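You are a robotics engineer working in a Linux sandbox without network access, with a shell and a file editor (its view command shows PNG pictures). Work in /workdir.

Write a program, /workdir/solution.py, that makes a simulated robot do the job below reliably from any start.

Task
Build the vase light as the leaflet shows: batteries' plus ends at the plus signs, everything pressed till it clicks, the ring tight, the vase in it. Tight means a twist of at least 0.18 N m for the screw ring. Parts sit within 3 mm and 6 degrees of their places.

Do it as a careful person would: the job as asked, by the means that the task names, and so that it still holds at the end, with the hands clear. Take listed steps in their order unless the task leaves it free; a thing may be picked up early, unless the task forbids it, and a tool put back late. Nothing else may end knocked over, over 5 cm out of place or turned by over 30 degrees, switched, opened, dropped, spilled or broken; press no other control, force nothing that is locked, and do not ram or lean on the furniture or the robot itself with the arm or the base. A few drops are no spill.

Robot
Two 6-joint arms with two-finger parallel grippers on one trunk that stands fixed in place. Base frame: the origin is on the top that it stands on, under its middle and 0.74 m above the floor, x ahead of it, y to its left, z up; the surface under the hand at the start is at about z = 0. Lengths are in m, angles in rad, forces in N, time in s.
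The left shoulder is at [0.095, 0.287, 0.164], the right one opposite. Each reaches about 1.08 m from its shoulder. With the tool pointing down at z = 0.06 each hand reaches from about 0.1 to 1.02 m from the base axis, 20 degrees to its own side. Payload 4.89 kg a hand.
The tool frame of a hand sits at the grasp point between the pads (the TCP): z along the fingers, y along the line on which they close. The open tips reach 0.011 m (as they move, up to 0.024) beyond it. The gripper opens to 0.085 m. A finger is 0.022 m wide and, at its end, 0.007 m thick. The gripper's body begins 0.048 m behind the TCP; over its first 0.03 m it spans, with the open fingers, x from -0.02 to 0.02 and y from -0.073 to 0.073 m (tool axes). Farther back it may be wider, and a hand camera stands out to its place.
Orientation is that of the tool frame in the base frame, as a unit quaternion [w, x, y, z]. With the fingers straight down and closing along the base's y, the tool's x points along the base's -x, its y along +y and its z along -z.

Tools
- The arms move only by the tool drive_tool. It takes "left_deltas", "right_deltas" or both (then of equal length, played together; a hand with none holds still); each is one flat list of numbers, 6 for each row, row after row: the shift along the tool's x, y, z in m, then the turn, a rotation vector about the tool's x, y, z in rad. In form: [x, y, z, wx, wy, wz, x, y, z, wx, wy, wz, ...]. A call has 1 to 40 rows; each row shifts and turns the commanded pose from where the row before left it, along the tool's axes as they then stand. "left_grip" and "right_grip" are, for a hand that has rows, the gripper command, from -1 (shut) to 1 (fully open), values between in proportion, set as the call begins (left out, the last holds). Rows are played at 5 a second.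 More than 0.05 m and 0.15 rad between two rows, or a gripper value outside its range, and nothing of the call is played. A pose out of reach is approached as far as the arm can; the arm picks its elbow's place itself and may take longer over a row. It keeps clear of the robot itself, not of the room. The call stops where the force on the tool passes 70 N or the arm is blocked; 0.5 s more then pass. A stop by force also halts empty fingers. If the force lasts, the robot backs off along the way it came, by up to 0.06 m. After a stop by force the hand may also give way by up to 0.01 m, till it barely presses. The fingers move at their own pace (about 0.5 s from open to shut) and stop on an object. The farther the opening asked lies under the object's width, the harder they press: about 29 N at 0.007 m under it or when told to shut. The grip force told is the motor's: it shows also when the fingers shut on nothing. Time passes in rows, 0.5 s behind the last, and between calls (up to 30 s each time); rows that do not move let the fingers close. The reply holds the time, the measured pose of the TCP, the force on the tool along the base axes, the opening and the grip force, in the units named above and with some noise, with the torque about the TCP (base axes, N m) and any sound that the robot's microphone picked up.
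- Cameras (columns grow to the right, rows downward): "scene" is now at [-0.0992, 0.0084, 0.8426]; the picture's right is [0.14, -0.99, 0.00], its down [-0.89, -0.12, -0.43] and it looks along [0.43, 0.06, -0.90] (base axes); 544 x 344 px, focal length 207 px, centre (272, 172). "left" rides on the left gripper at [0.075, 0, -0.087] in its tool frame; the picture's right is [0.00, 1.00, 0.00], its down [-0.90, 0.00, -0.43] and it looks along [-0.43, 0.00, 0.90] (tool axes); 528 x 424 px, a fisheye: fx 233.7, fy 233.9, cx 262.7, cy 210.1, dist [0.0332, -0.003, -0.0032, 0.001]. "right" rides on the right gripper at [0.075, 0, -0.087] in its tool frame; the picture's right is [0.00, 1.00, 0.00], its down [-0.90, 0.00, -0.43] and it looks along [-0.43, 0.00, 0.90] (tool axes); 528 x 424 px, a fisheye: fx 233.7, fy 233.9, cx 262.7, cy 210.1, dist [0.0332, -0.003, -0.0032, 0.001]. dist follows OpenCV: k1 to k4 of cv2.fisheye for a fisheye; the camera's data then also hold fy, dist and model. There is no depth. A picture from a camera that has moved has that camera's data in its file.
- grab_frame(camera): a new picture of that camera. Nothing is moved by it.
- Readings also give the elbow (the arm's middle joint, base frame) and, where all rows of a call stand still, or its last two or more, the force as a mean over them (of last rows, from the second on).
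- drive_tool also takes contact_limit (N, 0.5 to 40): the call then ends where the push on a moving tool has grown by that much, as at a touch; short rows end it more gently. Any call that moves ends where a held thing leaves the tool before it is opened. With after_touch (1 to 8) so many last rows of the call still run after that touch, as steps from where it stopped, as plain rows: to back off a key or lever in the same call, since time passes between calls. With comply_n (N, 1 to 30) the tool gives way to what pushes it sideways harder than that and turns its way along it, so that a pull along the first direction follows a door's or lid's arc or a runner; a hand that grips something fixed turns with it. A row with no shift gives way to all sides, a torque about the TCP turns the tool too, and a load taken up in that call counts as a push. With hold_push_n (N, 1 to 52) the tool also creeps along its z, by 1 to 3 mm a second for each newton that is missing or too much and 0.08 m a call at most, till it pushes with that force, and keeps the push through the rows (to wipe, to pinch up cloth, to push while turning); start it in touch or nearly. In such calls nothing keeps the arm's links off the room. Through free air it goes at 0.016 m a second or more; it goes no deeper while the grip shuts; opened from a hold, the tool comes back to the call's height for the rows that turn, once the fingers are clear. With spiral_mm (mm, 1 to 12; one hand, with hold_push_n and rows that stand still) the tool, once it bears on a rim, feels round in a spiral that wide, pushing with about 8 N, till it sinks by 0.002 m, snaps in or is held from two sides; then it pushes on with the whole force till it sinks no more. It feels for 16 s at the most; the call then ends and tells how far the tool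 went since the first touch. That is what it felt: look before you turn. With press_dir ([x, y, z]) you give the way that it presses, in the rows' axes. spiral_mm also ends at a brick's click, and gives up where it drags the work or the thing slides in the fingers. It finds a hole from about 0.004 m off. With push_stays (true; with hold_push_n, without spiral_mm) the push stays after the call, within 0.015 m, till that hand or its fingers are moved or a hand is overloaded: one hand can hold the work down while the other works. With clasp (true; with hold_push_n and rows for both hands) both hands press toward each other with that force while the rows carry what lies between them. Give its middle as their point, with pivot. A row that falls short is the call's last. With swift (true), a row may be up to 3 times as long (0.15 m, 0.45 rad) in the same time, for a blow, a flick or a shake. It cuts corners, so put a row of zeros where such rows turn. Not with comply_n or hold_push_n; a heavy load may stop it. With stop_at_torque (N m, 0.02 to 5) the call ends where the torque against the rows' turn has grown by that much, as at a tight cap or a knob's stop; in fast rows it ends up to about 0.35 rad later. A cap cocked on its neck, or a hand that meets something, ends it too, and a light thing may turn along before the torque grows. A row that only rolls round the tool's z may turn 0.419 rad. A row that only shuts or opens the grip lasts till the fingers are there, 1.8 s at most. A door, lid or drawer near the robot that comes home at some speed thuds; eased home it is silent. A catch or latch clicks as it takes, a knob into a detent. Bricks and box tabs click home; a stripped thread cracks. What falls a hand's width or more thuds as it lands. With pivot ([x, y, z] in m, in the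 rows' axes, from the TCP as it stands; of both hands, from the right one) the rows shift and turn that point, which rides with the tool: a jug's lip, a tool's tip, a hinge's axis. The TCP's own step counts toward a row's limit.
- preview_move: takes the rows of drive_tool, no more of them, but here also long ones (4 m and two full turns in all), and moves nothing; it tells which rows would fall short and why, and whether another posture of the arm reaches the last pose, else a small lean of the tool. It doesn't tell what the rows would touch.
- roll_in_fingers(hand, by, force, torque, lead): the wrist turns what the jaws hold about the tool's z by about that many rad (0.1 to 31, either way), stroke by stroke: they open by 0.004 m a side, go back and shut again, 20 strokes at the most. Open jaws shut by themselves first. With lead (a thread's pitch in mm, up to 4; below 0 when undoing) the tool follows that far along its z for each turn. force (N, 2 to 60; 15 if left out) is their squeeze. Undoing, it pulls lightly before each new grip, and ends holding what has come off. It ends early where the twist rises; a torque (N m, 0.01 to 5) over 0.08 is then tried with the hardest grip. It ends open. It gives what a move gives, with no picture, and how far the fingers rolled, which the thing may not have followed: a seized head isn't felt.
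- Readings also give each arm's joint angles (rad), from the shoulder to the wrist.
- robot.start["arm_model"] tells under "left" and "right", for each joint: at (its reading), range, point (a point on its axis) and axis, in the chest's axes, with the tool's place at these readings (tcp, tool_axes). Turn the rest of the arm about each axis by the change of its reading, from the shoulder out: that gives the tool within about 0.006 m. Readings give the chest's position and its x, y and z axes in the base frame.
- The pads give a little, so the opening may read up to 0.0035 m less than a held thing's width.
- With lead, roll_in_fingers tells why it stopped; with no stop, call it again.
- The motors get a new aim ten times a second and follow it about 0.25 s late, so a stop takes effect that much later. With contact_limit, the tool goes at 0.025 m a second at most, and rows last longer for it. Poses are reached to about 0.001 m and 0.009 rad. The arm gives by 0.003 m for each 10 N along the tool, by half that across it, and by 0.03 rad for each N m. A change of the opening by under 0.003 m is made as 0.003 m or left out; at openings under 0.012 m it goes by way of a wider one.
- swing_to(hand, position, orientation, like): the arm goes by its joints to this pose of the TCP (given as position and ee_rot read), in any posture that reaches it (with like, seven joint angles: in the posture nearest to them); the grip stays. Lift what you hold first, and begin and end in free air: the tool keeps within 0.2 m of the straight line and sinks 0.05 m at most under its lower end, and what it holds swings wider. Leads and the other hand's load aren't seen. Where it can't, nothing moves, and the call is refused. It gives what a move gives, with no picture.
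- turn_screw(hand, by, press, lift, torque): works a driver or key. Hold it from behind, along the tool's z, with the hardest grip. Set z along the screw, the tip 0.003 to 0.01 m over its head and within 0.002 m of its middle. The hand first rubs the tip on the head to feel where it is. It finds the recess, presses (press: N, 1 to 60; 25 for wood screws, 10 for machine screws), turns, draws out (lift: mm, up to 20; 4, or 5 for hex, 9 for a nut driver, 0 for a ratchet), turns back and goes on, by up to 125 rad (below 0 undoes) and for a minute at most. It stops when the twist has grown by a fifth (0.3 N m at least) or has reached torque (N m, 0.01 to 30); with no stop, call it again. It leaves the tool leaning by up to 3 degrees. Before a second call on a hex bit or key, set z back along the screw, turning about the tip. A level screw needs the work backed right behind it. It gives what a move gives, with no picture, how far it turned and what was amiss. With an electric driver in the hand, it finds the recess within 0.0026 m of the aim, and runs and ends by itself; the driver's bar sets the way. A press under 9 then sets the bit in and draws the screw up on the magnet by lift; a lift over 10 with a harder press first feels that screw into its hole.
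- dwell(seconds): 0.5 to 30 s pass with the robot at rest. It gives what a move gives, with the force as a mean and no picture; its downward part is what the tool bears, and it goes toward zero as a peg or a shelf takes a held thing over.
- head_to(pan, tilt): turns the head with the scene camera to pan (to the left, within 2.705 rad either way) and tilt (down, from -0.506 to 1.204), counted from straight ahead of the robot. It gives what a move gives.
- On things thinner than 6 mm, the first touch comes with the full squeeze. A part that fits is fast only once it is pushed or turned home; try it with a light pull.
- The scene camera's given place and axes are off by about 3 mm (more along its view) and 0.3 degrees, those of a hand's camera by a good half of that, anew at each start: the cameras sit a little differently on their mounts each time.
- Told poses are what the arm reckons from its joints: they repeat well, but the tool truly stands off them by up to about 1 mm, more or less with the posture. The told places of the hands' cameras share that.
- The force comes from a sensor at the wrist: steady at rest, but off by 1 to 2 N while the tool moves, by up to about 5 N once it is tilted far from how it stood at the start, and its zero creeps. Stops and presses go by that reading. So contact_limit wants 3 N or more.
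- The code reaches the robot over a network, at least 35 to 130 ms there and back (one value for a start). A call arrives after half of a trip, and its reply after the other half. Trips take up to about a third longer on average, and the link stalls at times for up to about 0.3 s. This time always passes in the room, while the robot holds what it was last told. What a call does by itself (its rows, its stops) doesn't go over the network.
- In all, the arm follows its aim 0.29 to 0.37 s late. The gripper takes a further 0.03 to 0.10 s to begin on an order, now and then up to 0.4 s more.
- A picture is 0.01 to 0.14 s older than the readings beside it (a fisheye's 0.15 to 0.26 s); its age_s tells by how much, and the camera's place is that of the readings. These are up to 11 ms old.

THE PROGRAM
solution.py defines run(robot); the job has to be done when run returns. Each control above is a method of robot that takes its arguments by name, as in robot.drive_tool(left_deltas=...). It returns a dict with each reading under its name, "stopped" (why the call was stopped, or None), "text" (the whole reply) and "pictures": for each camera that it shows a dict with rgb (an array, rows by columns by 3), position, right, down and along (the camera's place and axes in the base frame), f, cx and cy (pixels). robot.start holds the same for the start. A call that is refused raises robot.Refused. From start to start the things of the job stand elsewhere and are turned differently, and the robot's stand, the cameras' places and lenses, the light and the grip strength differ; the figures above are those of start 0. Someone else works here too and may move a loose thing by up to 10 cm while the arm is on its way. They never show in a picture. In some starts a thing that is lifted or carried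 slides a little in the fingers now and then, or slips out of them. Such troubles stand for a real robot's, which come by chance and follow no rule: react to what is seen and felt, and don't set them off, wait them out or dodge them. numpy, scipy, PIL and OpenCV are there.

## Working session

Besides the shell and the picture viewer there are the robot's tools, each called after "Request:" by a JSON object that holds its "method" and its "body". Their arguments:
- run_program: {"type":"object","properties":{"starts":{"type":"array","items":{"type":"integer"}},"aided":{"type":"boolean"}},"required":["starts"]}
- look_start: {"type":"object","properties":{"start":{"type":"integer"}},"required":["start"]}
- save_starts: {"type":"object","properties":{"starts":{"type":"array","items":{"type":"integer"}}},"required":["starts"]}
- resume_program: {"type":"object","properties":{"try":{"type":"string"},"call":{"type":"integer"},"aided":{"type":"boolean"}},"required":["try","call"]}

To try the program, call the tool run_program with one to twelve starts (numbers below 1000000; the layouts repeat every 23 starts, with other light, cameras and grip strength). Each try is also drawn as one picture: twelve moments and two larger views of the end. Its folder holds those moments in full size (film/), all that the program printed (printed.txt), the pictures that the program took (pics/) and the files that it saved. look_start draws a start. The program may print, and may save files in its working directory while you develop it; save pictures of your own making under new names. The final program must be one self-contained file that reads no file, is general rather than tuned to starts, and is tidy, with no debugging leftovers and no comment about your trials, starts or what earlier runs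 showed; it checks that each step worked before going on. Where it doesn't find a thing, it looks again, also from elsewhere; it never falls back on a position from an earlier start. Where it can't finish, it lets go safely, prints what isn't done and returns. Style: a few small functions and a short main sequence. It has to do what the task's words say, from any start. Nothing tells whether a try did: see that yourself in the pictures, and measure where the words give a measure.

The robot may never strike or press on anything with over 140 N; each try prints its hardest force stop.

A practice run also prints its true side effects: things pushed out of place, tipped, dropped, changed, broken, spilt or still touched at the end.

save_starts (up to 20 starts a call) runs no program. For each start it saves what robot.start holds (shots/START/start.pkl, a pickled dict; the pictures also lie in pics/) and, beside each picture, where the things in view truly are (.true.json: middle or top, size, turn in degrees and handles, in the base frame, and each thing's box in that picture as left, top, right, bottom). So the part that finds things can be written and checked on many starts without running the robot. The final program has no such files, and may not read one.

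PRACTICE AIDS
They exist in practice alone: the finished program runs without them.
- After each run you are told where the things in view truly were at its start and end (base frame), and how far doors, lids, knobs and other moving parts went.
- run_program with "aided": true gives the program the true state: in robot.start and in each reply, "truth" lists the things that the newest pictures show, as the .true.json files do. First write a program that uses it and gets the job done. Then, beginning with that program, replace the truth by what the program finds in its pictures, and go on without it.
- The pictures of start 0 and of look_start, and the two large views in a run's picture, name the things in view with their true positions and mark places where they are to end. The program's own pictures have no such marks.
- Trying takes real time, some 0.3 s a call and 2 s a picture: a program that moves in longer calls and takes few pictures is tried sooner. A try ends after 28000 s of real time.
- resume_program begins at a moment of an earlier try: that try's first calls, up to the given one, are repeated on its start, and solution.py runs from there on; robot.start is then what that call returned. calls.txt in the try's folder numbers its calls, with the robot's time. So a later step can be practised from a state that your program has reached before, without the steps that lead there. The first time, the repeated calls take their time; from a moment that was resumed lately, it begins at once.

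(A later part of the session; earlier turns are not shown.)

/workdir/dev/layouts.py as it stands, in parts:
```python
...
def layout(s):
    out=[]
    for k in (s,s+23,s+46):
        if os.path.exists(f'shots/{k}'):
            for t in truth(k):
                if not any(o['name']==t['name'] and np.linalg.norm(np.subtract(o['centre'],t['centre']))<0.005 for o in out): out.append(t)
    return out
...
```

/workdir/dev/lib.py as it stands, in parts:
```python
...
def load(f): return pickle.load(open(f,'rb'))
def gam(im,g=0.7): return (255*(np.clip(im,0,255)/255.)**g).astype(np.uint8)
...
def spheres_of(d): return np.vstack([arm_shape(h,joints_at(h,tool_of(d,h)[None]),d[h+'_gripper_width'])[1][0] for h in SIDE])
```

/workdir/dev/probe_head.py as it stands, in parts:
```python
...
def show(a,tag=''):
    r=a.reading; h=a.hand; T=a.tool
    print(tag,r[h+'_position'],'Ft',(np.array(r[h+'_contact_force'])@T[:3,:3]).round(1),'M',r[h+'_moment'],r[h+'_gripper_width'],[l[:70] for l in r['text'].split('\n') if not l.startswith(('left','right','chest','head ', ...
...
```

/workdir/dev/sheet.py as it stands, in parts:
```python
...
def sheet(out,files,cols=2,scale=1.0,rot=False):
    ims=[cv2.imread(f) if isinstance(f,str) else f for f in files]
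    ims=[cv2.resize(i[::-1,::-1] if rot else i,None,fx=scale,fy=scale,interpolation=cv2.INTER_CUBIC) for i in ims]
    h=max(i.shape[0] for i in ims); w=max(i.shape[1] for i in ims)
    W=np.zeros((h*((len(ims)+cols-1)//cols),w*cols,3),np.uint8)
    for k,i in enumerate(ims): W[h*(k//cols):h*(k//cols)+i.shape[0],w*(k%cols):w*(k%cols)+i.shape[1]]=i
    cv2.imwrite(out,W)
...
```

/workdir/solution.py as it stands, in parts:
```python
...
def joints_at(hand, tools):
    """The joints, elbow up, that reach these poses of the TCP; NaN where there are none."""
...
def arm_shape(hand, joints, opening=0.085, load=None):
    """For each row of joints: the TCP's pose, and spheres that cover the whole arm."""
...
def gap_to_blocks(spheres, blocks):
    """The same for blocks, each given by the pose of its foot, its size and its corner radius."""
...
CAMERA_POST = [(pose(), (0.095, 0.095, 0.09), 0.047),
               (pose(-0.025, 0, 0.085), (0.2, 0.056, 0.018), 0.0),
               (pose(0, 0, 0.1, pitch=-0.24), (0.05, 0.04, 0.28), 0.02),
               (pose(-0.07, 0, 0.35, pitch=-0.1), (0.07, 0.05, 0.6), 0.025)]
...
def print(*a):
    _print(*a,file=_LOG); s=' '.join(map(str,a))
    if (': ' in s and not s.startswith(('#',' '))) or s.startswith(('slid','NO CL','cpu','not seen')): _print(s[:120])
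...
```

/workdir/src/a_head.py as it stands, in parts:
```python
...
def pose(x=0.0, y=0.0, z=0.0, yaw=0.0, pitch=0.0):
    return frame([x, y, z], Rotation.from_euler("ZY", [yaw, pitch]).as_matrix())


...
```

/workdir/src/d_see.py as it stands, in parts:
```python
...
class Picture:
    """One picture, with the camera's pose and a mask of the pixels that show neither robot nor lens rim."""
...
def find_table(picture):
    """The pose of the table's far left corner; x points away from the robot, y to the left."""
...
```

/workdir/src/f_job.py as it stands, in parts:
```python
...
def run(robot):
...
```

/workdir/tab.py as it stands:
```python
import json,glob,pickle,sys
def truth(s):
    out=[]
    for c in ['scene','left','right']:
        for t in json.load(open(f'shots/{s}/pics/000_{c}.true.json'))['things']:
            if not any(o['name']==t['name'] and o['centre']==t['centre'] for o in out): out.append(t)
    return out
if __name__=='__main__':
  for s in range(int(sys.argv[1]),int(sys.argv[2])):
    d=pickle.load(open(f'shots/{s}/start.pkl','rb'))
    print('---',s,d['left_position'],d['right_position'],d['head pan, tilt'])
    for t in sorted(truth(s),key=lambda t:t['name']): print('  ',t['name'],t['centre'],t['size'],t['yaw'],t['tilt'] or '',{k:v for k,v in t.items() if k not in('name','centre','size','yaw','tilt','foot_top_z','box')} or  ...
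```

```bash
cd /workdir && cat dev/lib.py dev/fake.py dev/allfake.sh dev/probe.sh dev/probe_head.py dev/show.py dev/geo.py dev/fit1.py; cat > /tmp/g.py <<'EOF'
import sys,pickle,glob; sys.path.insert(0,'/workdir')
from solution import *
np.set_printoptions(precision=3,suppress=True,linewidth=150)
for f,pos in [('runs/019_start121/p152.pkl',(0.0456, 0.2867, 0.0951)),('runs/019_start121/p159.pkl',(0.0535, 0.2905, 0.0574)),('runs/019_start121/p175.pkl',(0.0621, 0.293, 0.0428)),('runs/019_start205/p173.pkl',(0.0854, 0.2811, 0.0482))]:
    d=pickle.load(open(f,'rb')); T=d['arms']['right']['aim'].copy(); T[:3,3]=pos
    j=joints_at('right',T[None]); S=arm_shape('right',j,d['arms']['right']['opening'])[1][0]
    L=arm_shape('left',joints_at('left',d['arms']['left']['aim'][None]))[1][0]
    print(j, joints_at('left',d['arms']['left']['aim'][None]))
    for b in CAMERA_POST:
        g=np.array([gap_to_blocks(s[None,None],[b])[0] for s in S[3:]]); print('  ',g.min().round(3),g.argmin()+3,S[g.argmin()+3])
    g=cdist(S[:,:3],L[:,:3])-S[:,3,None]-L[None,:,3]; i,k=np.unravel_index(g.argmin(),g.shape); print('  other',g.min().round(3),i,k,S[i],L[k])
EOF
python3 /tmp/g.py
```

```text
import sys,pickle,glob,os
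sys.path.insert(0,'/workdir/dev'); sys.path.insert(0,'/workdir')
exec(compile(''.join(open(f).read() for f in sorted(glob.glob('/workdir/src/*.py'))),'core','exec'))
from sheet import sheet
def load(f): return pickle.load(open(f,'rb'))
def gam(im,g=0.7): return (255*(np.clip(im,0,255)/255.)**g).astype(np.uint8)
def tool_of(d,h): return frame(d[h+'_position'],Rotation.from_quat(np.roll(d[h+'_ee_rot'],-1)).as_matrix())
def spheres_of(d): return np.vstack([arm_shape(h,joints_at(h,tool_of(d,h)[None]),d[h+'_gripper_width'])[1][0] for h in SIDE])
from lib import *
import lib,time,io,contextlib
from layouts import layout
exec(open('/workdir/dev/aided.py').read(),lib.__dict__)
class Fake:
    class Refused(Exception): pass
    def __init__(s,k):
        s.start=load(f'shots/{k}/start.pkl'); s.truth=[dict(t) for t in layout(k%23)]; s.T={h:tool_of(s.start,h) for h in SIDE}; s.w={h:.085 for h in SIDE}; s.t=0; s.held={}; s.n=0; s.pics=0; s.log=[]
        if not any(t['name']=='dimmer knob' for t in s.truth): s.truth.append(dict(name='dimmer knob',centre=[.45,.35,.009],yaw=0,foot_top_z=[0,.017]))
    def reply(s,stopped=None,text=''):
        r=dict(stopped=stopped,text=text,t=s.t)
        for h in SIDE:
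            r[h+'_position']=s.T[h][:3,3]; r[h+'_ee_rot']=np.roll(Rotation.from_matrix(s.T[h][:3,:3]).as_quat(),1); r[h+'_gripper_width']=s.w[h]; r[h+'_moment']=[0,0,.4]; r[h+'_contact_force']=[0,0,0]
        return r
    def grab_frame(s,camera): s.pics+=1; return dict(pictures={camera:s.start['pictures']['scene']})
    def drive_tool(s,**kw):
        h='left' if 'left_deltas' in kw else 'right'; rows=np.reshape(kw[h+'_deltas'],(-1,6)); assert len(rows)<=40; s.n+=1; s.t+=len(rows)*.2+.6
        assert norm(rows[:,:3],axis=1).max()<=.05 and (norm(rows[:,3:],axis=1).max()<=.15 or (abs(rows[:,3:5]).max()<1e-6 and abs(rows[:,5]).max()<.419)),rows
        if h+'_grip' in kw:
            w=(kw[h+'_grip']+1)*.0425; s.w[h]=w
            if w==0:
                t=min([t for t in s.truth if t['name'].split()[-1] in [p.kind for p in STEPS+[PLINTH]]],key=lambda t:norm(lib.true_pose(t)[:2,3]+(lib.true_pose(t)[:2,:2]@COLLAR if 'plinth' in t['name'] else 0)-s.T[h][:2,3])+(.002 if t['foot_top_z'][0]>.02 and 'ring' not in t['name'] or 'plinth' in t['name'] else 0))
                p=[p for p in STEPS+[PLINTH] if p.kind==t['name'].split()[-1]][0]; s.w[h]=p.handle[1]; s.held[h]=(t,inv(s.T[h])@lib.true_pose(t),p)
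                if p==COVER and abs(s.held[h][1][1,0])>.7: s.w[h]=.03
                if not s.log or s.log[-1]!=h[0]+':'+p.kind[:3]: s.log.append(h[0]+':'+p.kind[:3]+('' if s.T[h][2,2]<-.99 else '/%.1f'%np.arccos(-s.T[h][2,2])))
            else: s.held.pop(h,None)
        stop=None; text='snap'
        for r in rows:
            N=stepped(s.T[h],r)
            if 'contact_limit' in kw and h in s.held:
                t,rel,p=s.held[h]; P=N@rel; pl=[lib.true_pose(t) for t in s.truth if 'plinth' in t['name']][0]
                if P[2,3]<(p.seat[2] if p.seat and apart(P,pl)<.09 else 0)-.0005: stop='force'; text+=" on the row's line"; break
            if 'stop_at_torque' in kw:
                s.ring=getattr(s,'ring',0)+r[5]
                if s.ring>12.55: stop='torque'; break
            s.T[h]=N
        if h in s.held:
            t,rel,p=s.held[h]; P=s.T[h]@rel
            if p==PLINTH: s.log.append('(%.2f,%.0f)'%(apart(P,lib.true_pose(t)),np.degrees(step_between(P,lib.true_pose(t))[5])))
            t['centre']=[*P[:2,3],P[2,3]+.007]; t['foot_top_z']=[P[2,3],0]; t['yaw']=np.degrees(np.arctan2(P[1,0],P[0,0]))-(90 if p.kind=='battery' else 0)
        return s.reply(stop,text)
lib.Room.is_bare=lambda self,spot,part,margin:(lambda r,l: -.85+r<l[0]<-r and l[1]<-r and gap_to_blocks(np.array([[[*spot[:2,3],.01,r]]]),self.blocks())[0]>0 and min(norm(spot[:2,3]-shoulder_of(h)[:2]) for h in SIDE)>.08+r)(np.hypot(*part.size[:2])/2+margin,(inv(self.table)@spot)[:2,3])
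_cs=lib.Room.can_slide
def cs(self,way):
    l=transformed(inv(self.table),TABLE_GRID); self.bare=(l[...,0]<0)&(l[...,0]>-.85)&(l[...,1]<0)
    for h in SIDE: self.bare&=norm(TABLE_GRID[...,:2]-shoulder_of(h)[:2],axis=2)>.09
    return _cs(self,way)
lib.Room.can_slide=cs
for k in (map(int,sys.argv[1:]) if len(sys.argv)>1 else range(23)):
    f=Fake(k); t=time.time(); out=io.StringIO()
    with contextlib.redirect_stdout(out): lib.run(f)
    print(k,'cpu %.0f'%(time.time()-t),'t %.0f'%f.t,'calls',f.n,'pics',f.pics,*f.log,[l for l in out.getvalue().split('\n') if ':' in l],flush=True)
cd /workdir; (timeout 500 python3 dev/fake.py 0 1 2 3 4 5 6 7 8 9 10 > /tmp/f1.txt 2>&1 & timeout 500 python3 dev/fake.py 11 12 13 14 15 16 17 18 19 20 21 22 > /tmp/f2.txt 2>&1; wait); cat /tmp/f1.txt /tmp/f2.txt | sed 's/calls.*pics [0-9]*//; s/(0.00,-*0) //g'| cut -c1-260
#!/bin/bash
cd /workdir; cat src/*.py dev/probe_head.py - > solution.py
class R0:
    places={}; 
def mk(robot,hand):
    a=Arm(robot,hand,R0()); return a
def show(a,tag=''):
    r=a.reading; h=a.hand; T=a.tool
    print(tag,r[h+'_position'],'Ft',(np.array(r[h+'_contact_force'])@T[:3,:3]).round(1),'M',r[h+'_moment'],r[h+'_gripper_width'],[l[:70] for l in r['text'].split('\n') if not l.startswith(('left','right','chest','head ','t:'))])
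def tr(a,names):
    r=a.robot.grab_frame(camera=a.hand)
    print([(t['name'][-6:],t['centre'],t['yaw'],t['tilt'],t['foot_top_z']) for t in r['truth'] if t['name'].split()[-1] in names and norm(np.subtract(t['centre'],a.tool[:3,3]))<.13])
    return r
import sys,pickle,cv2,numpy as np
sys.path.insert(0,'/workdir/dev'); from sheet import sheet
# show.py out cols scale crop(x0,y0,x1,y1|-) files...
ims=[]
for f in sys.argv[5:]:
    d=pickle.load(open(f,'rb')); im=(255*(d['pic']['rgb']/255.)**.75).astype(np.uint8)[:,:,::-1]
    if sys.argv[4]!='-': a=list(map(int,sys.argv[4].split(','))); im=im[a[1]:a[3],a[0]:a[2]]
    im=cv2.resize(im,None,fx=float(sys.argv[3]),fy=float(sys.argv[3]),interpolation=cv2.INTER_CUBIC)
    cv2.putText(im,f.split('start')[-1][:-4]+' '+str(d.get('part')),(3,14),0,.45,(0,255,255)); ims.append(im)
sheet(sys.argv[1],ims,int(sys.argv[2]))
import numpy as np, cv2, pickle
def project(pic,P):
    P=np.asarray(P,float)-pic['position']
    x,y,z=P@pic['right'],P@pic['down'],P@pic['along']
    if 'dist' in pic:
        r=np.hypot(x,y)+1e-12; th=np.arctan2(r,z); k=pic['dist']; t2=th*th
        d=th*(1+t2*(k[0]+t2*(k[1]+t2*(k[2]+t2*k[3]))))/r
        return np.stack([pic['cx']+pic['f']*x*d,pic['cy']+pic['fy']*y*d],-1)
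    return np.stack([pic['cx']+pic['f']*x/z,pic['cy']+pic['f']*y/z],-1)
def ortho(pic,c,yaw,z,w,h,res):
    u,v=np.meshgrid((np.arange(int(w/res))+.5)*res-w/2,h/2-(np.arange(int(h/res))+.5)*res)
    cs,sn=np.cos(yaw),np.sin(yaw)
    P=np.stack([c[0]+cs*u-sn*v,c[1]+sn*u+cs*v,np.full_like(u,z)],-1)
    q=project(pic,P).astype(np.float32)
    return cv2.remap(pic['rgb'],q[...,0],q[...,1],cv2.INTER_CUBIC)
def grid(im,w,h,res,step=0.01):
    im=im.copy()
    for i in range(-30,31):
        x=int(round((i*step+w/2)/res-.5)); y=int(round((h/2-i*step)/res-.5))
        for j in range(-30,31):
            yy=int(round((h/2-j*step)/res-.5))
            cv2.circle(im,(x,yy),1,(0,255,255) if i and j else (0,255,0),-1)
        cv2.putText(im,str(int(round(i*step*1000))),(x-10,12),0,0.4,(255,255,255)); cv2.putText(im,str(int(round(i*step*1000))),(0,y+4),0,0.4,(255,255,255))
    return im
def gam(im,g=0.65): return (255*(im/255.)**g).astype(np.uint8)
def load(f): return pickle.load(open(f,'rb'))
import sys; sys.path.insert(0,'dev')
from geo import *; from sheet import sheet
from base0 import *
from scipy.optimize import least_squares
from scipy.ndimage import map_coordinates
D=[load(f'runs/005_start0/pl{k}.pkl') for k in range(10)]+[load(f'runs/004_start0/{n}.pkl') for n in ['plinth','plinthA','plinthB','ring']]
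def corrected(pic,m):
    A=np.stack([pic['right'],pic['down'],pic['along']],1); U,_,V=np.linalg.svd(A); A=U@V
    q=dict(pic); q['position']=pic['position']+A@m[:3]; A=A@Rot.from_rotvec(m[3:]).as_matrix()
    q['right'],q['down'],q['along']=A.T; return q
names=['x','y','yaw','top','hu','hv','u0','u1','v0','v1','cu','cv','cz','ro','ri']
x0=np.array([.1866,.0515,np.radians(93),.030,.1,.055,-.089,-.011,-.013,.040,.062,.012,.042,.0225,.016]+[0]*6)
def model(x):
    g=dict(zip(names,x)); P=[];N=[];K=[]
    def line(a,b,n,k,z,m=14):
        for t in np.linspace(0,1,m): P.append([a[0]+t*(b[0]-a[0]),a[1]+t*(b[1]-a[1]),z]);N.append([n[0],n[1],0]);K.append(k)
    for s in(-1,1):
        line((-.088,s*g['hv']),(.088,s*g['hv']),(0,s),0,g['top'],24); line((s*g['hu'],-.043),(s*g['hu'],.043),(s,0),0,g['top'])
    line((-.085,g['v0']),(-.015,g['v0']),(0,1),1,g['top']);line((-.085,g['v1']),(-.015,g['v1']),(0,-1),1,g['top'])
    line((g['u0'],-.01),(g['u0'],.037),(1,0),1,g['top']);line((g['u1'],-.01),(g['u1'],.037),(-1,0),1,g['top'])
    for a in np.linspace(0,2*np.pi,36,endpoint=False):
        c,s=np.cos(a),np.sin(a)
        P.append([g['cu']+g['ro']*c,g['cv']+g['ro']*s,g['cz']]);N.append([c,s,0]);K.append(2)
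        P.append([g['cu']+g['ri']*c,g['cv']+g['ri']*s,g['cz']]);N.append([-c,-s,0]);K.append(3)
    R=Rot.from_euler('z',g['yaw']).as_matrix()
    return np.array(P)@R.T+[g['x'],g['y'],0],np.array(N)@R.T,np.array(K)
x=x0.copy()
for it,rng in enumerate([6,4,3,2.5,2.5]):
    obs=[]
    P,N,K=model(x)
    for d in D:
        pic=corrected(d['pic'],x[-6:]); im=np.log(cv2.GaussianBlur(pic['rgb'].astype(np.float32),(0,0),0.7)+12)
        im=cv2.GaussianBlur(pic['rgb'].astype(np.float32),(0,0),0.7)
        q=project(pic,P); T=np.cross(N,[0,0,1]); t=project(pic,P+1e-4*T)-q; n=np.stack([t[:,1],-t[:,0]],1); n/=np.linalg.norm(n,axis=1)[:,None]
        v=pic['position']-P; v/=np.linalg.norm(v,axis=1)[:,None]
        ok=((v*N).sum(1)<np.where(K==1,1,0.0))&(np.hypot(q[:,0]-263,q[:,1]-210)<250)&(q[:,1]>8)&((q[:,1]<238)|((abs(q[:,0]-263)<76)&(q[:,1]<340)))
        s=np.arange(-rng,rng+.01,.25); S=q[:,None]+s[None,:,None]*n[:,None]
        prof=np.stack([map_coordinates(im[...,c],[S[...,1],S[...,0]],order=3) for c in range(3)],-1)
        G=np.linalg.norm(np.gradient(prof,axis=1),axis=2); j=G.argmax(1); ok&=(j>0)&(j<len(s)-1)&(G.max(1)>1.5)
        j=np.clip(j,1,len(s)-2); i=np.arange(len(j)); a,b,c=G[i,j-1],G[i,j],G[i,j+1]; off=s[j]+.25*.5*(a-c)/(a-2*b+c-1e-9)
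        obs.append((ok,q+off[:,None]*n,n))
    def res(x):
        P,N,K=model(x)
        return np.concatenate([((project(corrected(d['pic'],x[-6:]),P)-e)*n).sum(1)[ok] for d,(ok,e,n) in zip(D,obs)]+[x[-6:-3]/.002*.5,x[-3:]/.003*.5])
    r=least_squares(res,x,loss='cauchy',f_scale=0.4,x_scale=0.001); x=r.x
    print(it,len(r.fun),np.median(abs(r.fun)),{k:round(v*1000,2) for k,v in zip(names,x)},np.round(x[-6:]*1000,2))
pickle.dump(x,open('dev/fit1.pkl','wb'))
ims=[]
P,N,K=model(x)
for d,(ok,e,n) in zip(D,obs):
    pic=corrected(d['pic'],x[-6:]); print(np.median(abs(((project(pic,P)-e)*n).sum(1)[ok])).round(2),end=' ')
```

```bash
cd /workdir && sed -i 's/^from solution import \*/sys.path.insert(0,"dev"); from lib import */' /tmp/g.py && python3 /tmp/g.py; echo; cat dev/sheet.py
```

```text
[[ 1.442  0.567  1.558 -0.161 -0.119 -0.629]] [[ 2.8  -0.1   1.7   0.    0.    0.37]]
   0.166 36 [-0.019  0.22   0.178  0.028]
   0.178 36 [-0.019  0.22   0.178  0.028]
   0.099 27 [-0.001  0.154  0.316  0.042]
   0.088 15 [-0.069 -0.173  0.522  0.06 ]
  other 0.037 43 2 [-0.001  0.314  0.158  0.022] [0.06  0.42  0.164 0.064]
[[ 1.414  0.612  1.604 -0.188 -0.068 -0.343]] [[ 2.8  -0.1   1.7   0.    0.    0.37]]
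   0.141 36 [0.008 0.209 0.141 0.028]
   0.157 36 [0.008 0.209 0.141 0.028]
   0.098 27 [0.015 0.151 0.276 0.042]
   0.07 15 [-0.06  -0.154  0.512  0.06 ]
  other 0.03 38 2 [0.06  0.303 0.188 0.025] [0.06  0.42  0.164 0.064]
[[ 1.33   0.632  1.602 -0.143  0.14   0.772]] [[ 2.8  -0.1   1.7   0.    0.    0.37]]
   0.167 36 [0.11  0.213 0.126 0.028]
   0.161 26 [0.116 0.143 0.266 0.042]
   0.119 15 [-0.036 -0.138  0.507  0.06 ]
   0.059 15 [-0.036 -0.138  0.507  0.06 ]
  other 0.026 38 2 [0.055 0.305 0.173 0.025] [0.06  0.42  0.164 0.064]
[[ 1.342  0.654  1.486  0.     0.    -0.26 ]] [[ 2.8   -0.15   2.     0.     0.    -2.498]]
   0.155 36 [0.05  0.215 0.148 0.028]
   0.164 36 [0.05  0.215 0.148 0.028]
   0.111 15 [-0.037 -0.132  0.501  0.06 ]
   0.052 15 [-0.037 -0.132  0.501  0.06 ]
  other 0.024 38 2 [0.104 0.316 0.173 0.025] [0.06  0.42  0.164 0.064]

import sys,cv2,numpy as np
def sheet(out,files,cols=2,scale=1.0,rot=False):
    ims=[cv2.imread(f) if isinstance(f,str) else f for f in files]
    ims=[cv2.resize(i[::-1,::-1] if rot else i,None,fx=scale,fy=scale,interpolation=cv2.INTER_CUBIC) for i in ims]
    h=max(i.shape[0] for i in ims); w=max(i.shape[1] for i in ims)
    W=np.zeros((h*((len(ims)+cols-1)//cols),w*cols,3),np.uint8)
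    for k,i in enumerate(ims): W[h*(k//cols):h*(k//cols)+i.shape[0],w*(k%cols):w*(k%cols)+i.shape[1]]=i
    cv2.imwrite(out,W)
if __name__=='__main__':
    sheet(sys.argv[1],sys.argv[5:],int(sys.argv[2]),float(sys.argv[3]),sys.argv[4]=='r')
```

```bash
cd /workdir && cat > dev/index.py <<'EOF'
from lib import *
rows=[]
for f in sorted(glob.glob('/workdir/runs/*/p[0-9][0-9][0-9].pkl')):
    d=load(f)
    if 'who' not in d or 'arms' not in d or not d['truth']: continue
    c=d['camera']; a=d['arms'].get(c)
    rows.append(dict(f=f[9:],who=d['who'][0] if d['who'] else '',chain=d['who'],part=d['part'],camera=c,load=a and a['load'],z=a and round(a['aim'][2,3],3),fitted=len(d['fitted']),run=f.split('/')[3]))
pickle.dump(rows,open('/workdir/dev/index.pkl','wb'))
import collections
print(len(rows),collections.Counter(r['run'] for r in rows)); print(collections.Counter((r['who'],r['part'],r['load']) for r in rows))
EOF
python3 dev/index.py; python3 - <<'EOF'
import pickle,subprocess
R=pickle.load(open('/workdir/dev/index.pkl','rb'))
fs=[r['f'] for r in R if r['who']=='look_at' and r['run'].startswith('019')]
subprocess.run(['python3','dev/show.py','/tmp/a.png','3','1','-']+fs[:18:2],cwd='/workdir')
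EOF
```

```text
783 Counter({'019_start143': 58, '019_start101': 57, '016_start3': 55, '016_start1': 54, '019_start126': 53, '019_start165': 53, '016_start4': 51, '019_start155': 51, '012_start8': 49, '019_start205': 49, '019_start121': 43, '012_start3': 41, '019_start76': 41, '016_start5': 29, '019_start48': 27, '016_start12': 21, '019_start104': 19, '012_start5': 16, '016_start6': 16})
Counter({('seat', 'plinth', None): 93, ('home_in', 'battery cover', None): 54, ('calibrate', 'first battery', None): 45, ('look_at', None, None): 38, ('home_in', 'first battery', None): 32, ('home_in', 'screw ring', None): 32, ('home_in', 'plinth', 'first battery'): 31, ('home_in', 'second battery', None): 28, ('home_in', 'lamp puck', None): 28, ('home_in', 'plinth', 'diffuser cap'): 28, ('home_in', 'diffuser cap', None): 27, ('home_in', 'plinth', 'second battery'): 24, ('home_in', 'plinth', 'battery cover'): 22, ('home_in', 'plinth', 'lamp puck'): 22, ('home_in', 'plinth', 'dimmer knob'): 22, ('home_in', 'plinth', None): 22, ('calibrate', 'plinth', None): 21, ('home_in', 'dimmer knob', None): 20, ('survey', None, None): 19, ('look_at', 'first battery', None): 17, ('home_in', 'plinth', 'screw ring'): 16, ('home_in', 'vase', None): 16, ('home_in', 'plinth', 'vase'): 16, ('bring_over_seat', 'plinth', 'first battery'): 12, ('bring_over_seat', 'plinth', 'screw ring'): 10, ('shift_plinth', 'plinth', None): 10, ('calibrate', 'battery cover', None): 9, ('take', 'first battery', None): 6, ('calibrate', 'lamp puck', None): 6, ('take', 'second battery', None): 4, ('bring_over_seat', 'plinth', 'second battery'): 4, ('take', 'battery cover', None): 4, ('bring_over_seat', 'plinth', 'battery cover'): 4, ('take', 'lamp puck', None): 4, ('bring_over_seat', 'plinth', 'lamp puck'): 4, ('take', 'diffuser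 cap', None): 4, ('bring_over_seat', 'plinth', 'diffuser cap'): 4, ('take', 'screw ring', None): 4, ('calibrate', 'dimmer knob', None): 3, ('calibrate', 'vase', None): 3, ('calibrate', 'screw ring', None): 3, ('take', 'dimmer knob', None): 2, ('bring_over_seat', 'plinth', 'dimmer knob'): 2, ('take', 'vase', None): 2, ('bring_over_seat', 'plinth', 'vase'): 2, ('look_at', 'screw ring', None): 1, ('look_at', 'plinth', None): 1, ('look_at', 'battery cover', None): 1, ('look_at', 'second battery', None): 1})
```

View /tmp/a.png

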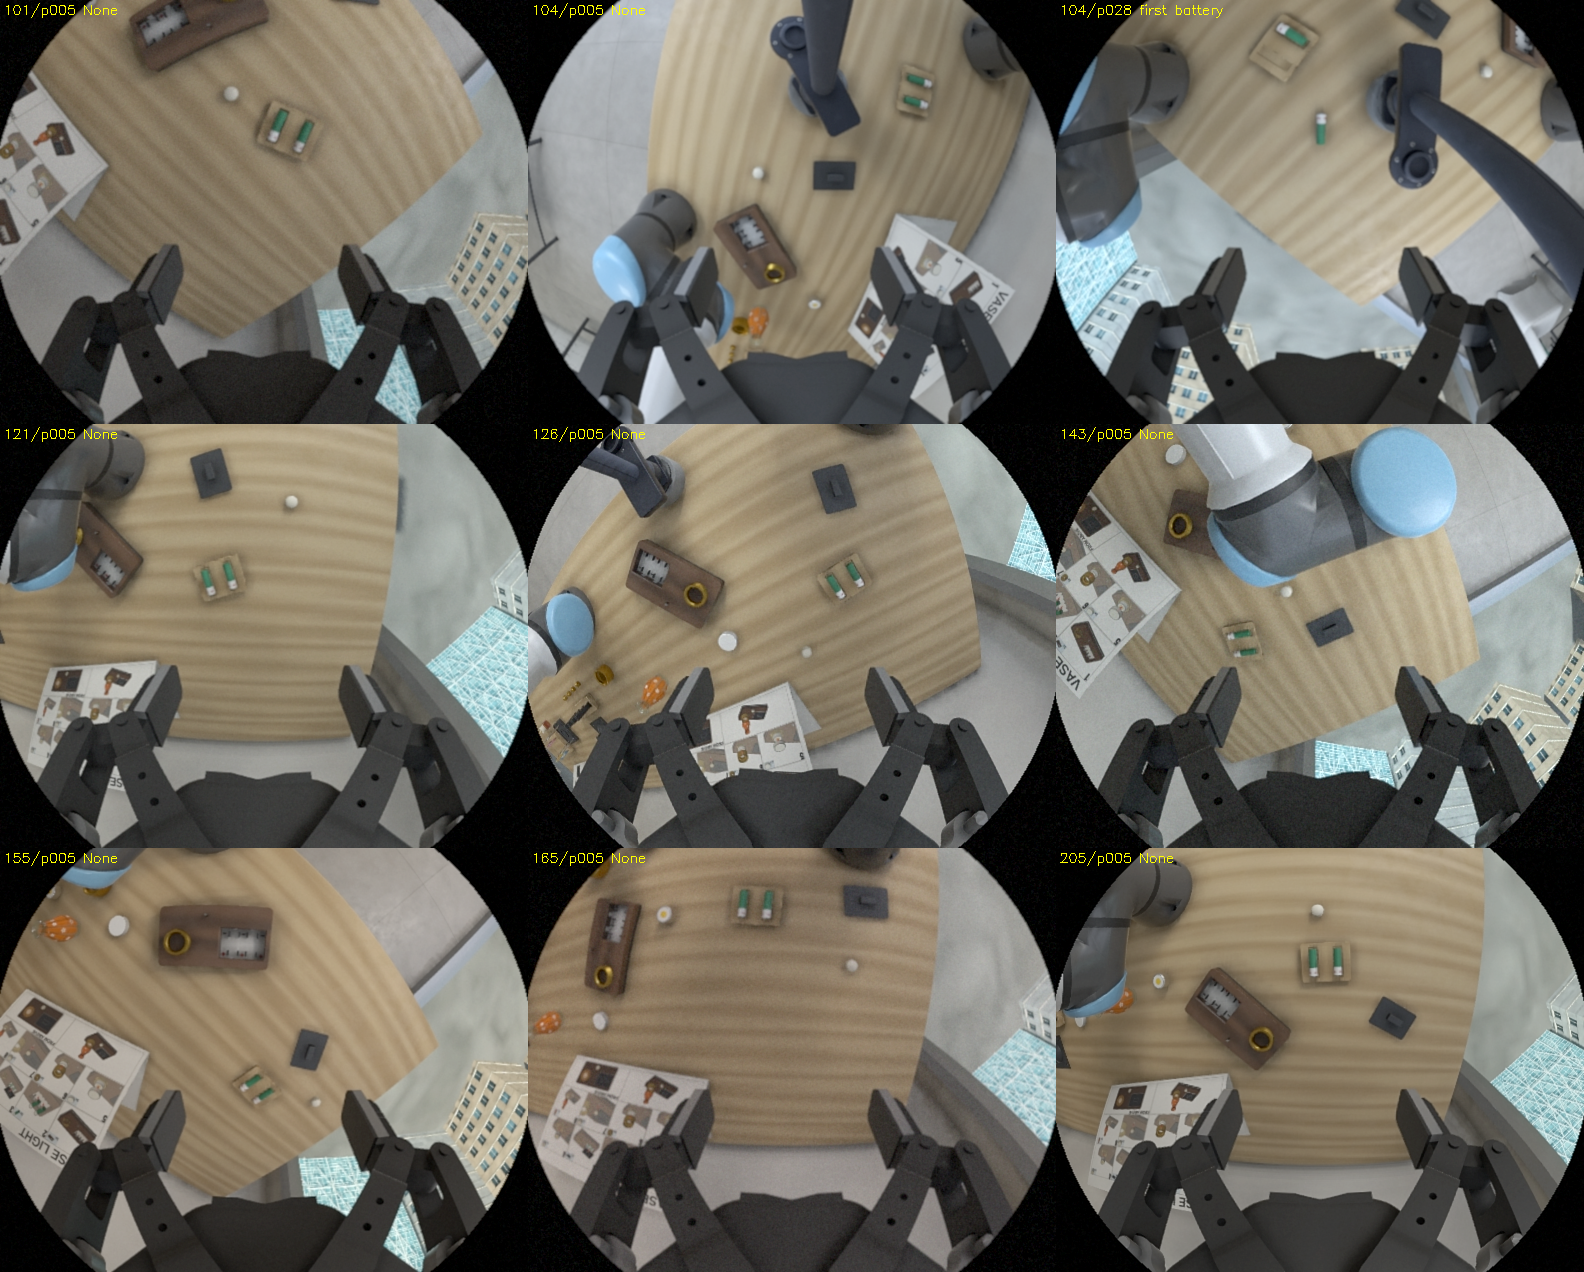

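```bash
cd /workdir && python3 - <<'EOF'
import pickle,subprocess
R=pickle.load(open('/workdir/dev/index.pkl','rb'))
fs=[]
for p in ['first battery','battery cover','lamp puck','diffuser cap','screw ring','dimmer knob','vase']:
    for run in ['019_start101','019_start165']:
        c=[r for r in R if r['who']=='home_in' and r['part']==p and r['run']==run]
        fs+=[r['f'] for r in (c[-2:] if run.endswith('101') else c[-1:])]
subprocess.run(['python3','dev/show.py','/tmp/a.png','6','1.2','153,70,373,310']+fs,cwd='/workdir')
EOF
```

```text
(no output)
```

View /tmp/a.png

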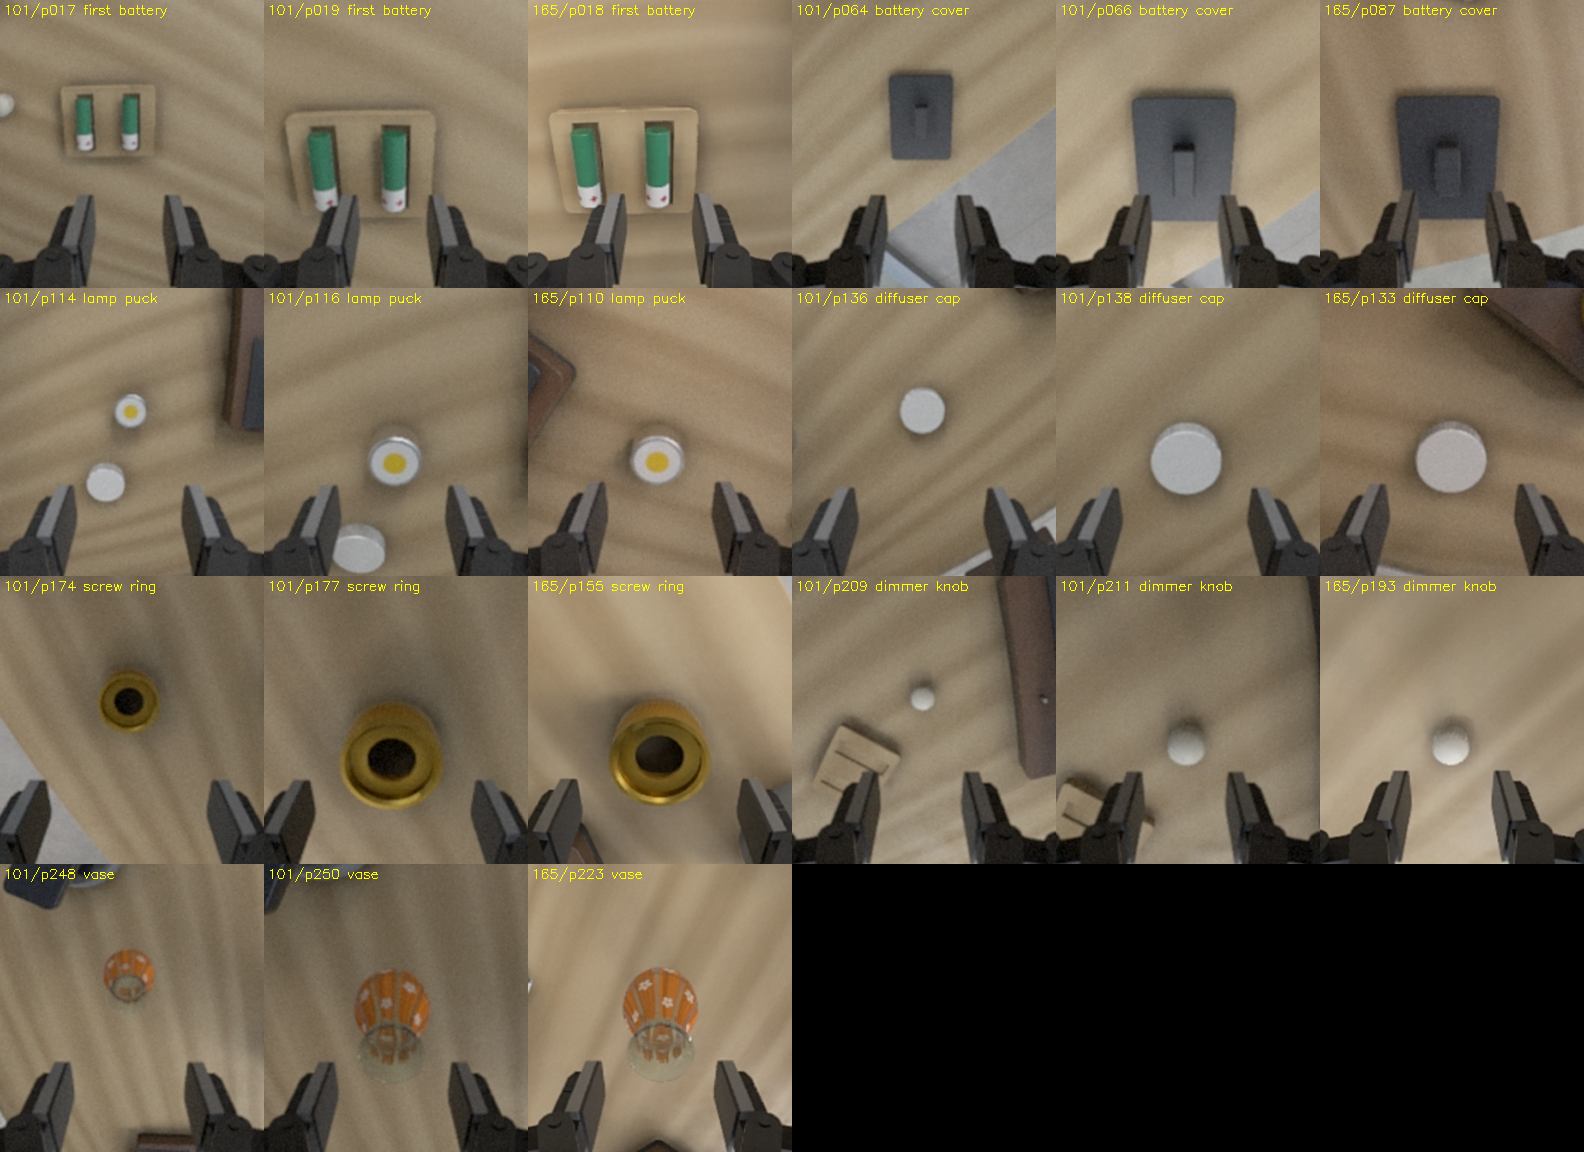

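```bash
cd /workdir && python3 - <<'EOF'
import pickle,subprocess
R=pickle.load(open('/workdir/dev/index.pkl','rb'))
fs=[];gs=[]
for p in ['first battery','battery cover','lamp puck','diffuser cap','screw ring','dimmer knob','vase']:
    c=[r for r in R if r['who']=='home_in' and r['load']==p and r['run']=='019_start126']
    fs+=[c[-1]['f']]
    gs+=[[r for r in R if r['who']=='seat' and r['run']=='019_start126' and r['f']>c[-1]['f']][0]['f']]
subprocess.run(['python3','dev/show.py','/tmp/a.png','5','1.1','123,50,403,330']+fs+gs,cwd='/workdir')
EOF
```

```text
(no output)
```

View /tmp/a.png

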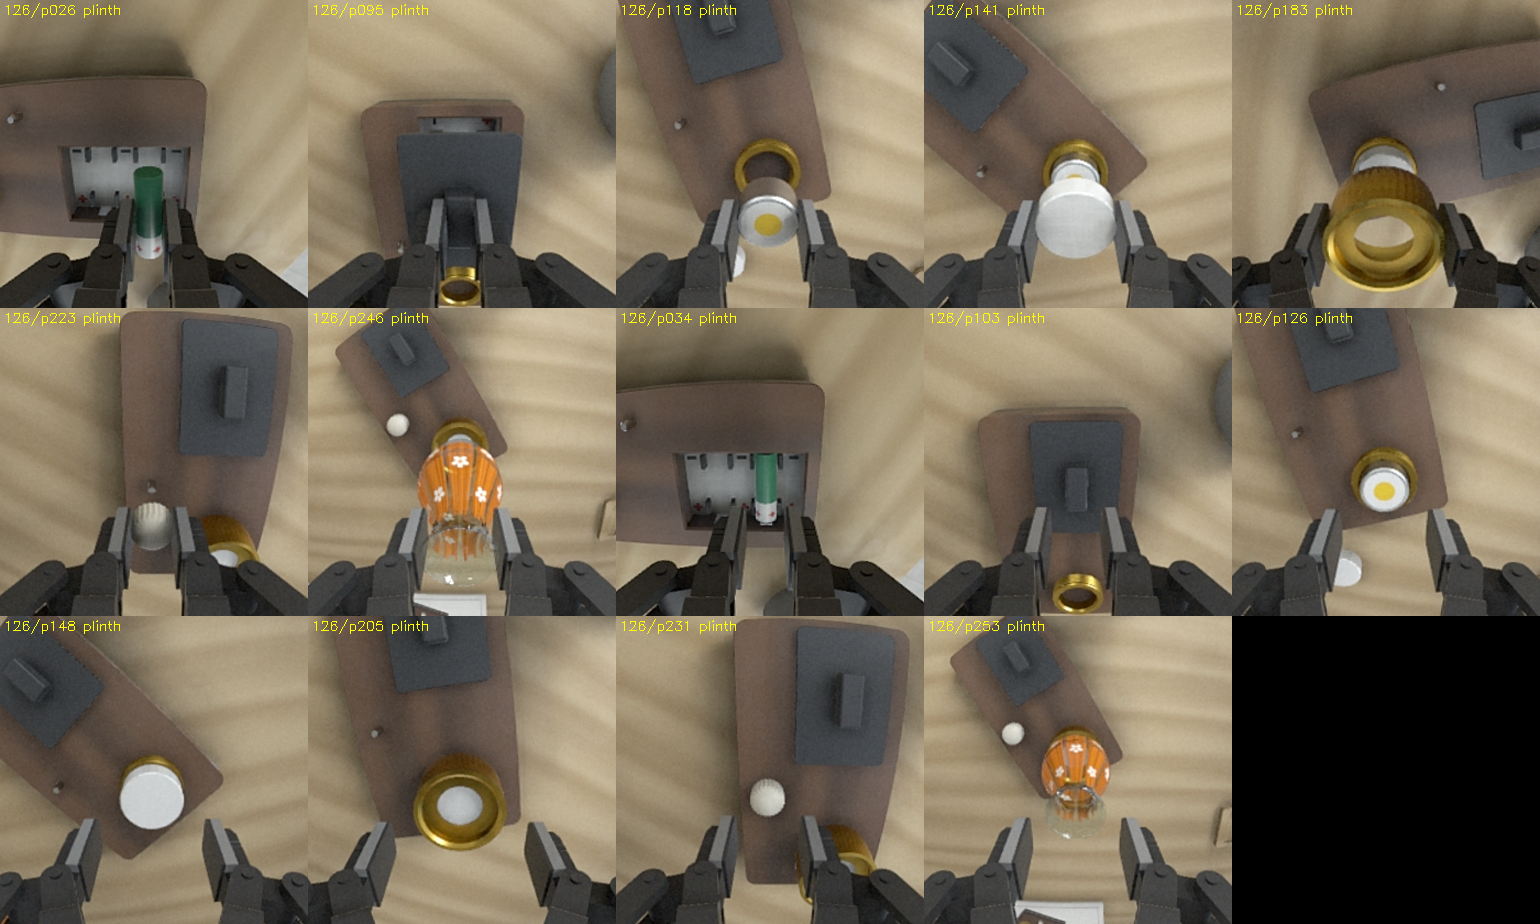

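```bash
cd /workdir && cat dev/layouts.py | head -30; python3 - <<'EOF'
import sys; sys.path.insert(0,'dev')
from lib import *
from layouts import layout
import collections
print(collections.Counter(t['name'] for k in range(23) for t in layout(k)))
for k in range(23):
    d=load(f'shots/{k}/start.pkl'); P=Picture(d['pictures']['scene'],spheres_of(d)); T=find_table(P)
    s=''
    for t in layout(k):
        if 'leaflet' in t['name']:
            L=inv(T)@pose(*t['centre'][:2],0,np.radians(t['yaw']+90))@pose(-.0965); s+=f" {t['name']} {L[:2,3].round(3)} {np.degrees(np.arctan2(L[1,0],L[0,0])):.0f}"
    print(k,'table',T[:2,3].round(2),round(np.degrees(np.arctan2(T[1,0],T[0,0]))),'base',inv(T)[:2,3].round(2),s)
EOF
```

```text
import sys; sys.path.insert(0,'.'); sys.path.insert(0,'dev')
from tab import truth
import numpy as np, pickle, os
def layout(s):
    out=[]
    for k in (s,s+23,s+46):
        if os.path.exists(f'shots/{k}'):
            for t in truth(k):
                if not any(o['name']==t['name'] and np.linalg.norm(np.subtract(o['centre'],t['centre']))<0.005 for o in out): out.append(t)
    return out
if __name__=='__main__':
  for s in range(23):
    T=layout(s); row=[]
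    for t in sorted(T,key=lambda t:t['name']):
        n=t['name'].split()[-1]
        if n in('battery','cover','cap','knob','puck','vase','ring','plinth'):
            c=np.array(t['centre'][:2]); row.append(f"{n[:4]} {np.linalg.norm(c-[.06,.42]):.2f}/{np.linalg.norm(c-[.06,-.42]):.2f}")
    print(s,len(row),' '.join(row))
  from geo import *; from sheet import sheet
  ims=[]
  for s in range(23):
    d=pickle.load(open(f'shots/{s}/start.pkl','rb')); im=ortho(d['pictures']['scene'],[0.3,0.1],-np.pi/2,0,2.0,1.5,0.005).copy()
    f=lambda p:(int((1.0-(p[1]-0.1))/0.005),int((0.75-(p[0]-0.3))/0.005))
    for b in([.06,.42],[.06,-.42],[0,0]): cv2.circle(im,f(b),14,(255,0,0),1)
    for t in layout(s):
        c=t['centre'];a=np.radians(t['yaw']);u=np.array([np.cos(a),np.sin(a)])*t['size'][0]/2;v=np.array([-np.sin(a),np.cos(a)])*t['size'][1]/2
        cv2.polylines(im,[np.array([f(c[:2]+i*u+j*v) for i,j in[(1,1),(1,-1),(-1,-1),(-1,1)]])],True,(0,255,0))
    cv2.putText(im,str(s),(5,25),0,1,(255,255,0),2); ims.append(im[:,:,::-1])
  sheet('pics/a.png',ims,4)
Counter({'battery': 46, 'walnut plinth': 23, 'diffuser cap': 23, 'orange bud vase': 23, 'battery cover': 23, 'lamp puck': 23, 'screw ring': 23, 'dimmer knob': 22, 'leaflet': 21, 'cell holder': 21, 'corner post': 20, 'dome nut': 7, 'post holder': 3, 'lantern roof': 3})
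0 table [0.77 0.69] 0 base [-0.77 -0.69]  leaflet [-0.258 -0.793] -4
1 table [0.15 0.62] 45 base [-0.54 -0.33]  leaflet [-0.267 -0.694] 8
2 table [0.77 0.59] 0 base [-0.77 -0.59]  leaflet [-0.312 -0.895] 12
3 table [1.11 0.37] -45 base [-0.52 -1.04]  leaflet [-0.244 -0.711] -11
4 table [0.78 0.59] 0 base [-0.78 -0.59]  leaflet [-0.241 -0.697] -9
5 table [0.78 0.89] 0 base [-0.78 -0.89]  leaflet [-0.262 -0.725] 13
6 table [0.77 0.99] 0 base [-0.77 -0.99] 
7 table [1.11 0.37] -45 base [-0.53 -1.04]  leaflet [-0.289 -0.673] 7
8 table [0.78 0.54] 0 base [-0.78 -0.54]  leaflet [-0.252 -0.642] -8
9 table [1.11 0.36] -45 base [-0.53 -1.04]  leaflet [-0.245 -0.698] -5
10 table [1.1  0.37] -45 base [-0.52 -1.04]  leaflet [-0.238 -0.68 ] 3
11 table [0.78 0.49] 0 base [-0.78 -0.49]  leaflet [-0.271 -0.714] -1
12 table [0.14 0.61] 45 base [-0.53 -0.34]  leaflet [-0.254 -0.737] 7
13 table [1.12 0.36] -44 base [-0.54 -1.04]  leaflet [-0.283 -0.677] 13
14 table [1.1  0.37] -44 base [-0.52 -1.04]  leaflet [-0.277 -0.689] -6
15 table [1.12 0.37] -45 base [-0.53 -1.05]  leaflet [-0.294 -0.698] -4
16 table [1.11 0.36] -45 base [-0.53 -1.04]  leaflet [-0.27 -0.68] 8
17 table [1.11 0.36] -45 base [-0.53 -1.04]  leaflet [-0.276 -0.682] 18
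18 table [1.11 0.37] -44 base [-0.54 -1.04]  leaflet [-0.295 -0.728] -4
19 table [0.79 0.6 ] 0 base [-0.79 -0.6 ]  leaflet [-0.258 -0.762] 2
20 table [1.1  0.37] -44 base [-0.53 -1.04]  leaflet [-0.308 -0.728] 6
21 table [0.78 1.08] 0 base [-0.78 -1.08] 
22 table [0.79 0.54] 0 base [-0.79 -0.54]  leaflet [-0.27  -0.777] -1
```

```bash
cd /workdir && python3 - <<'EOF'
import sys; sys.path.insert(0,'dev')
from lib import *
ims=[]
for f in ['runs/019_start121/p003.pkl','runs/019_start205/p003.pkl','runs/019_start101/p003.pkl','runs/019_start104/p003.pkl','runs/019_start48/p003.pkl','runs/019_start165/p003.pkl']:
    d=load(f); ims.append(gam(d['pic']['rgb'],.8)[:,:,::-1]); print([ (t['name'],t['centre'],t['yaw'],t['size']) for t in d['truth'] if 'leaf' in t['name']])
sheet('/tmp/a.png',ims,3,1)
EOF
```

```text
[]
[]
[('leaflet', [0.503, -0.033, 0.133], -140.0, [0.42, 0.193, 0.265])]
[('leaflet', [0.538, -0.012, 0.133], -38.0, [0.42, 0.193, 0.265])]
[('leaflet', [0.559, -0.285, 0.133], -78.0, [0.42, 0.193, 0.265])]
[('leaflet', [0.634, -0.122, 0.133], -99.0, [0.42, 0.193, 0.265])]
```

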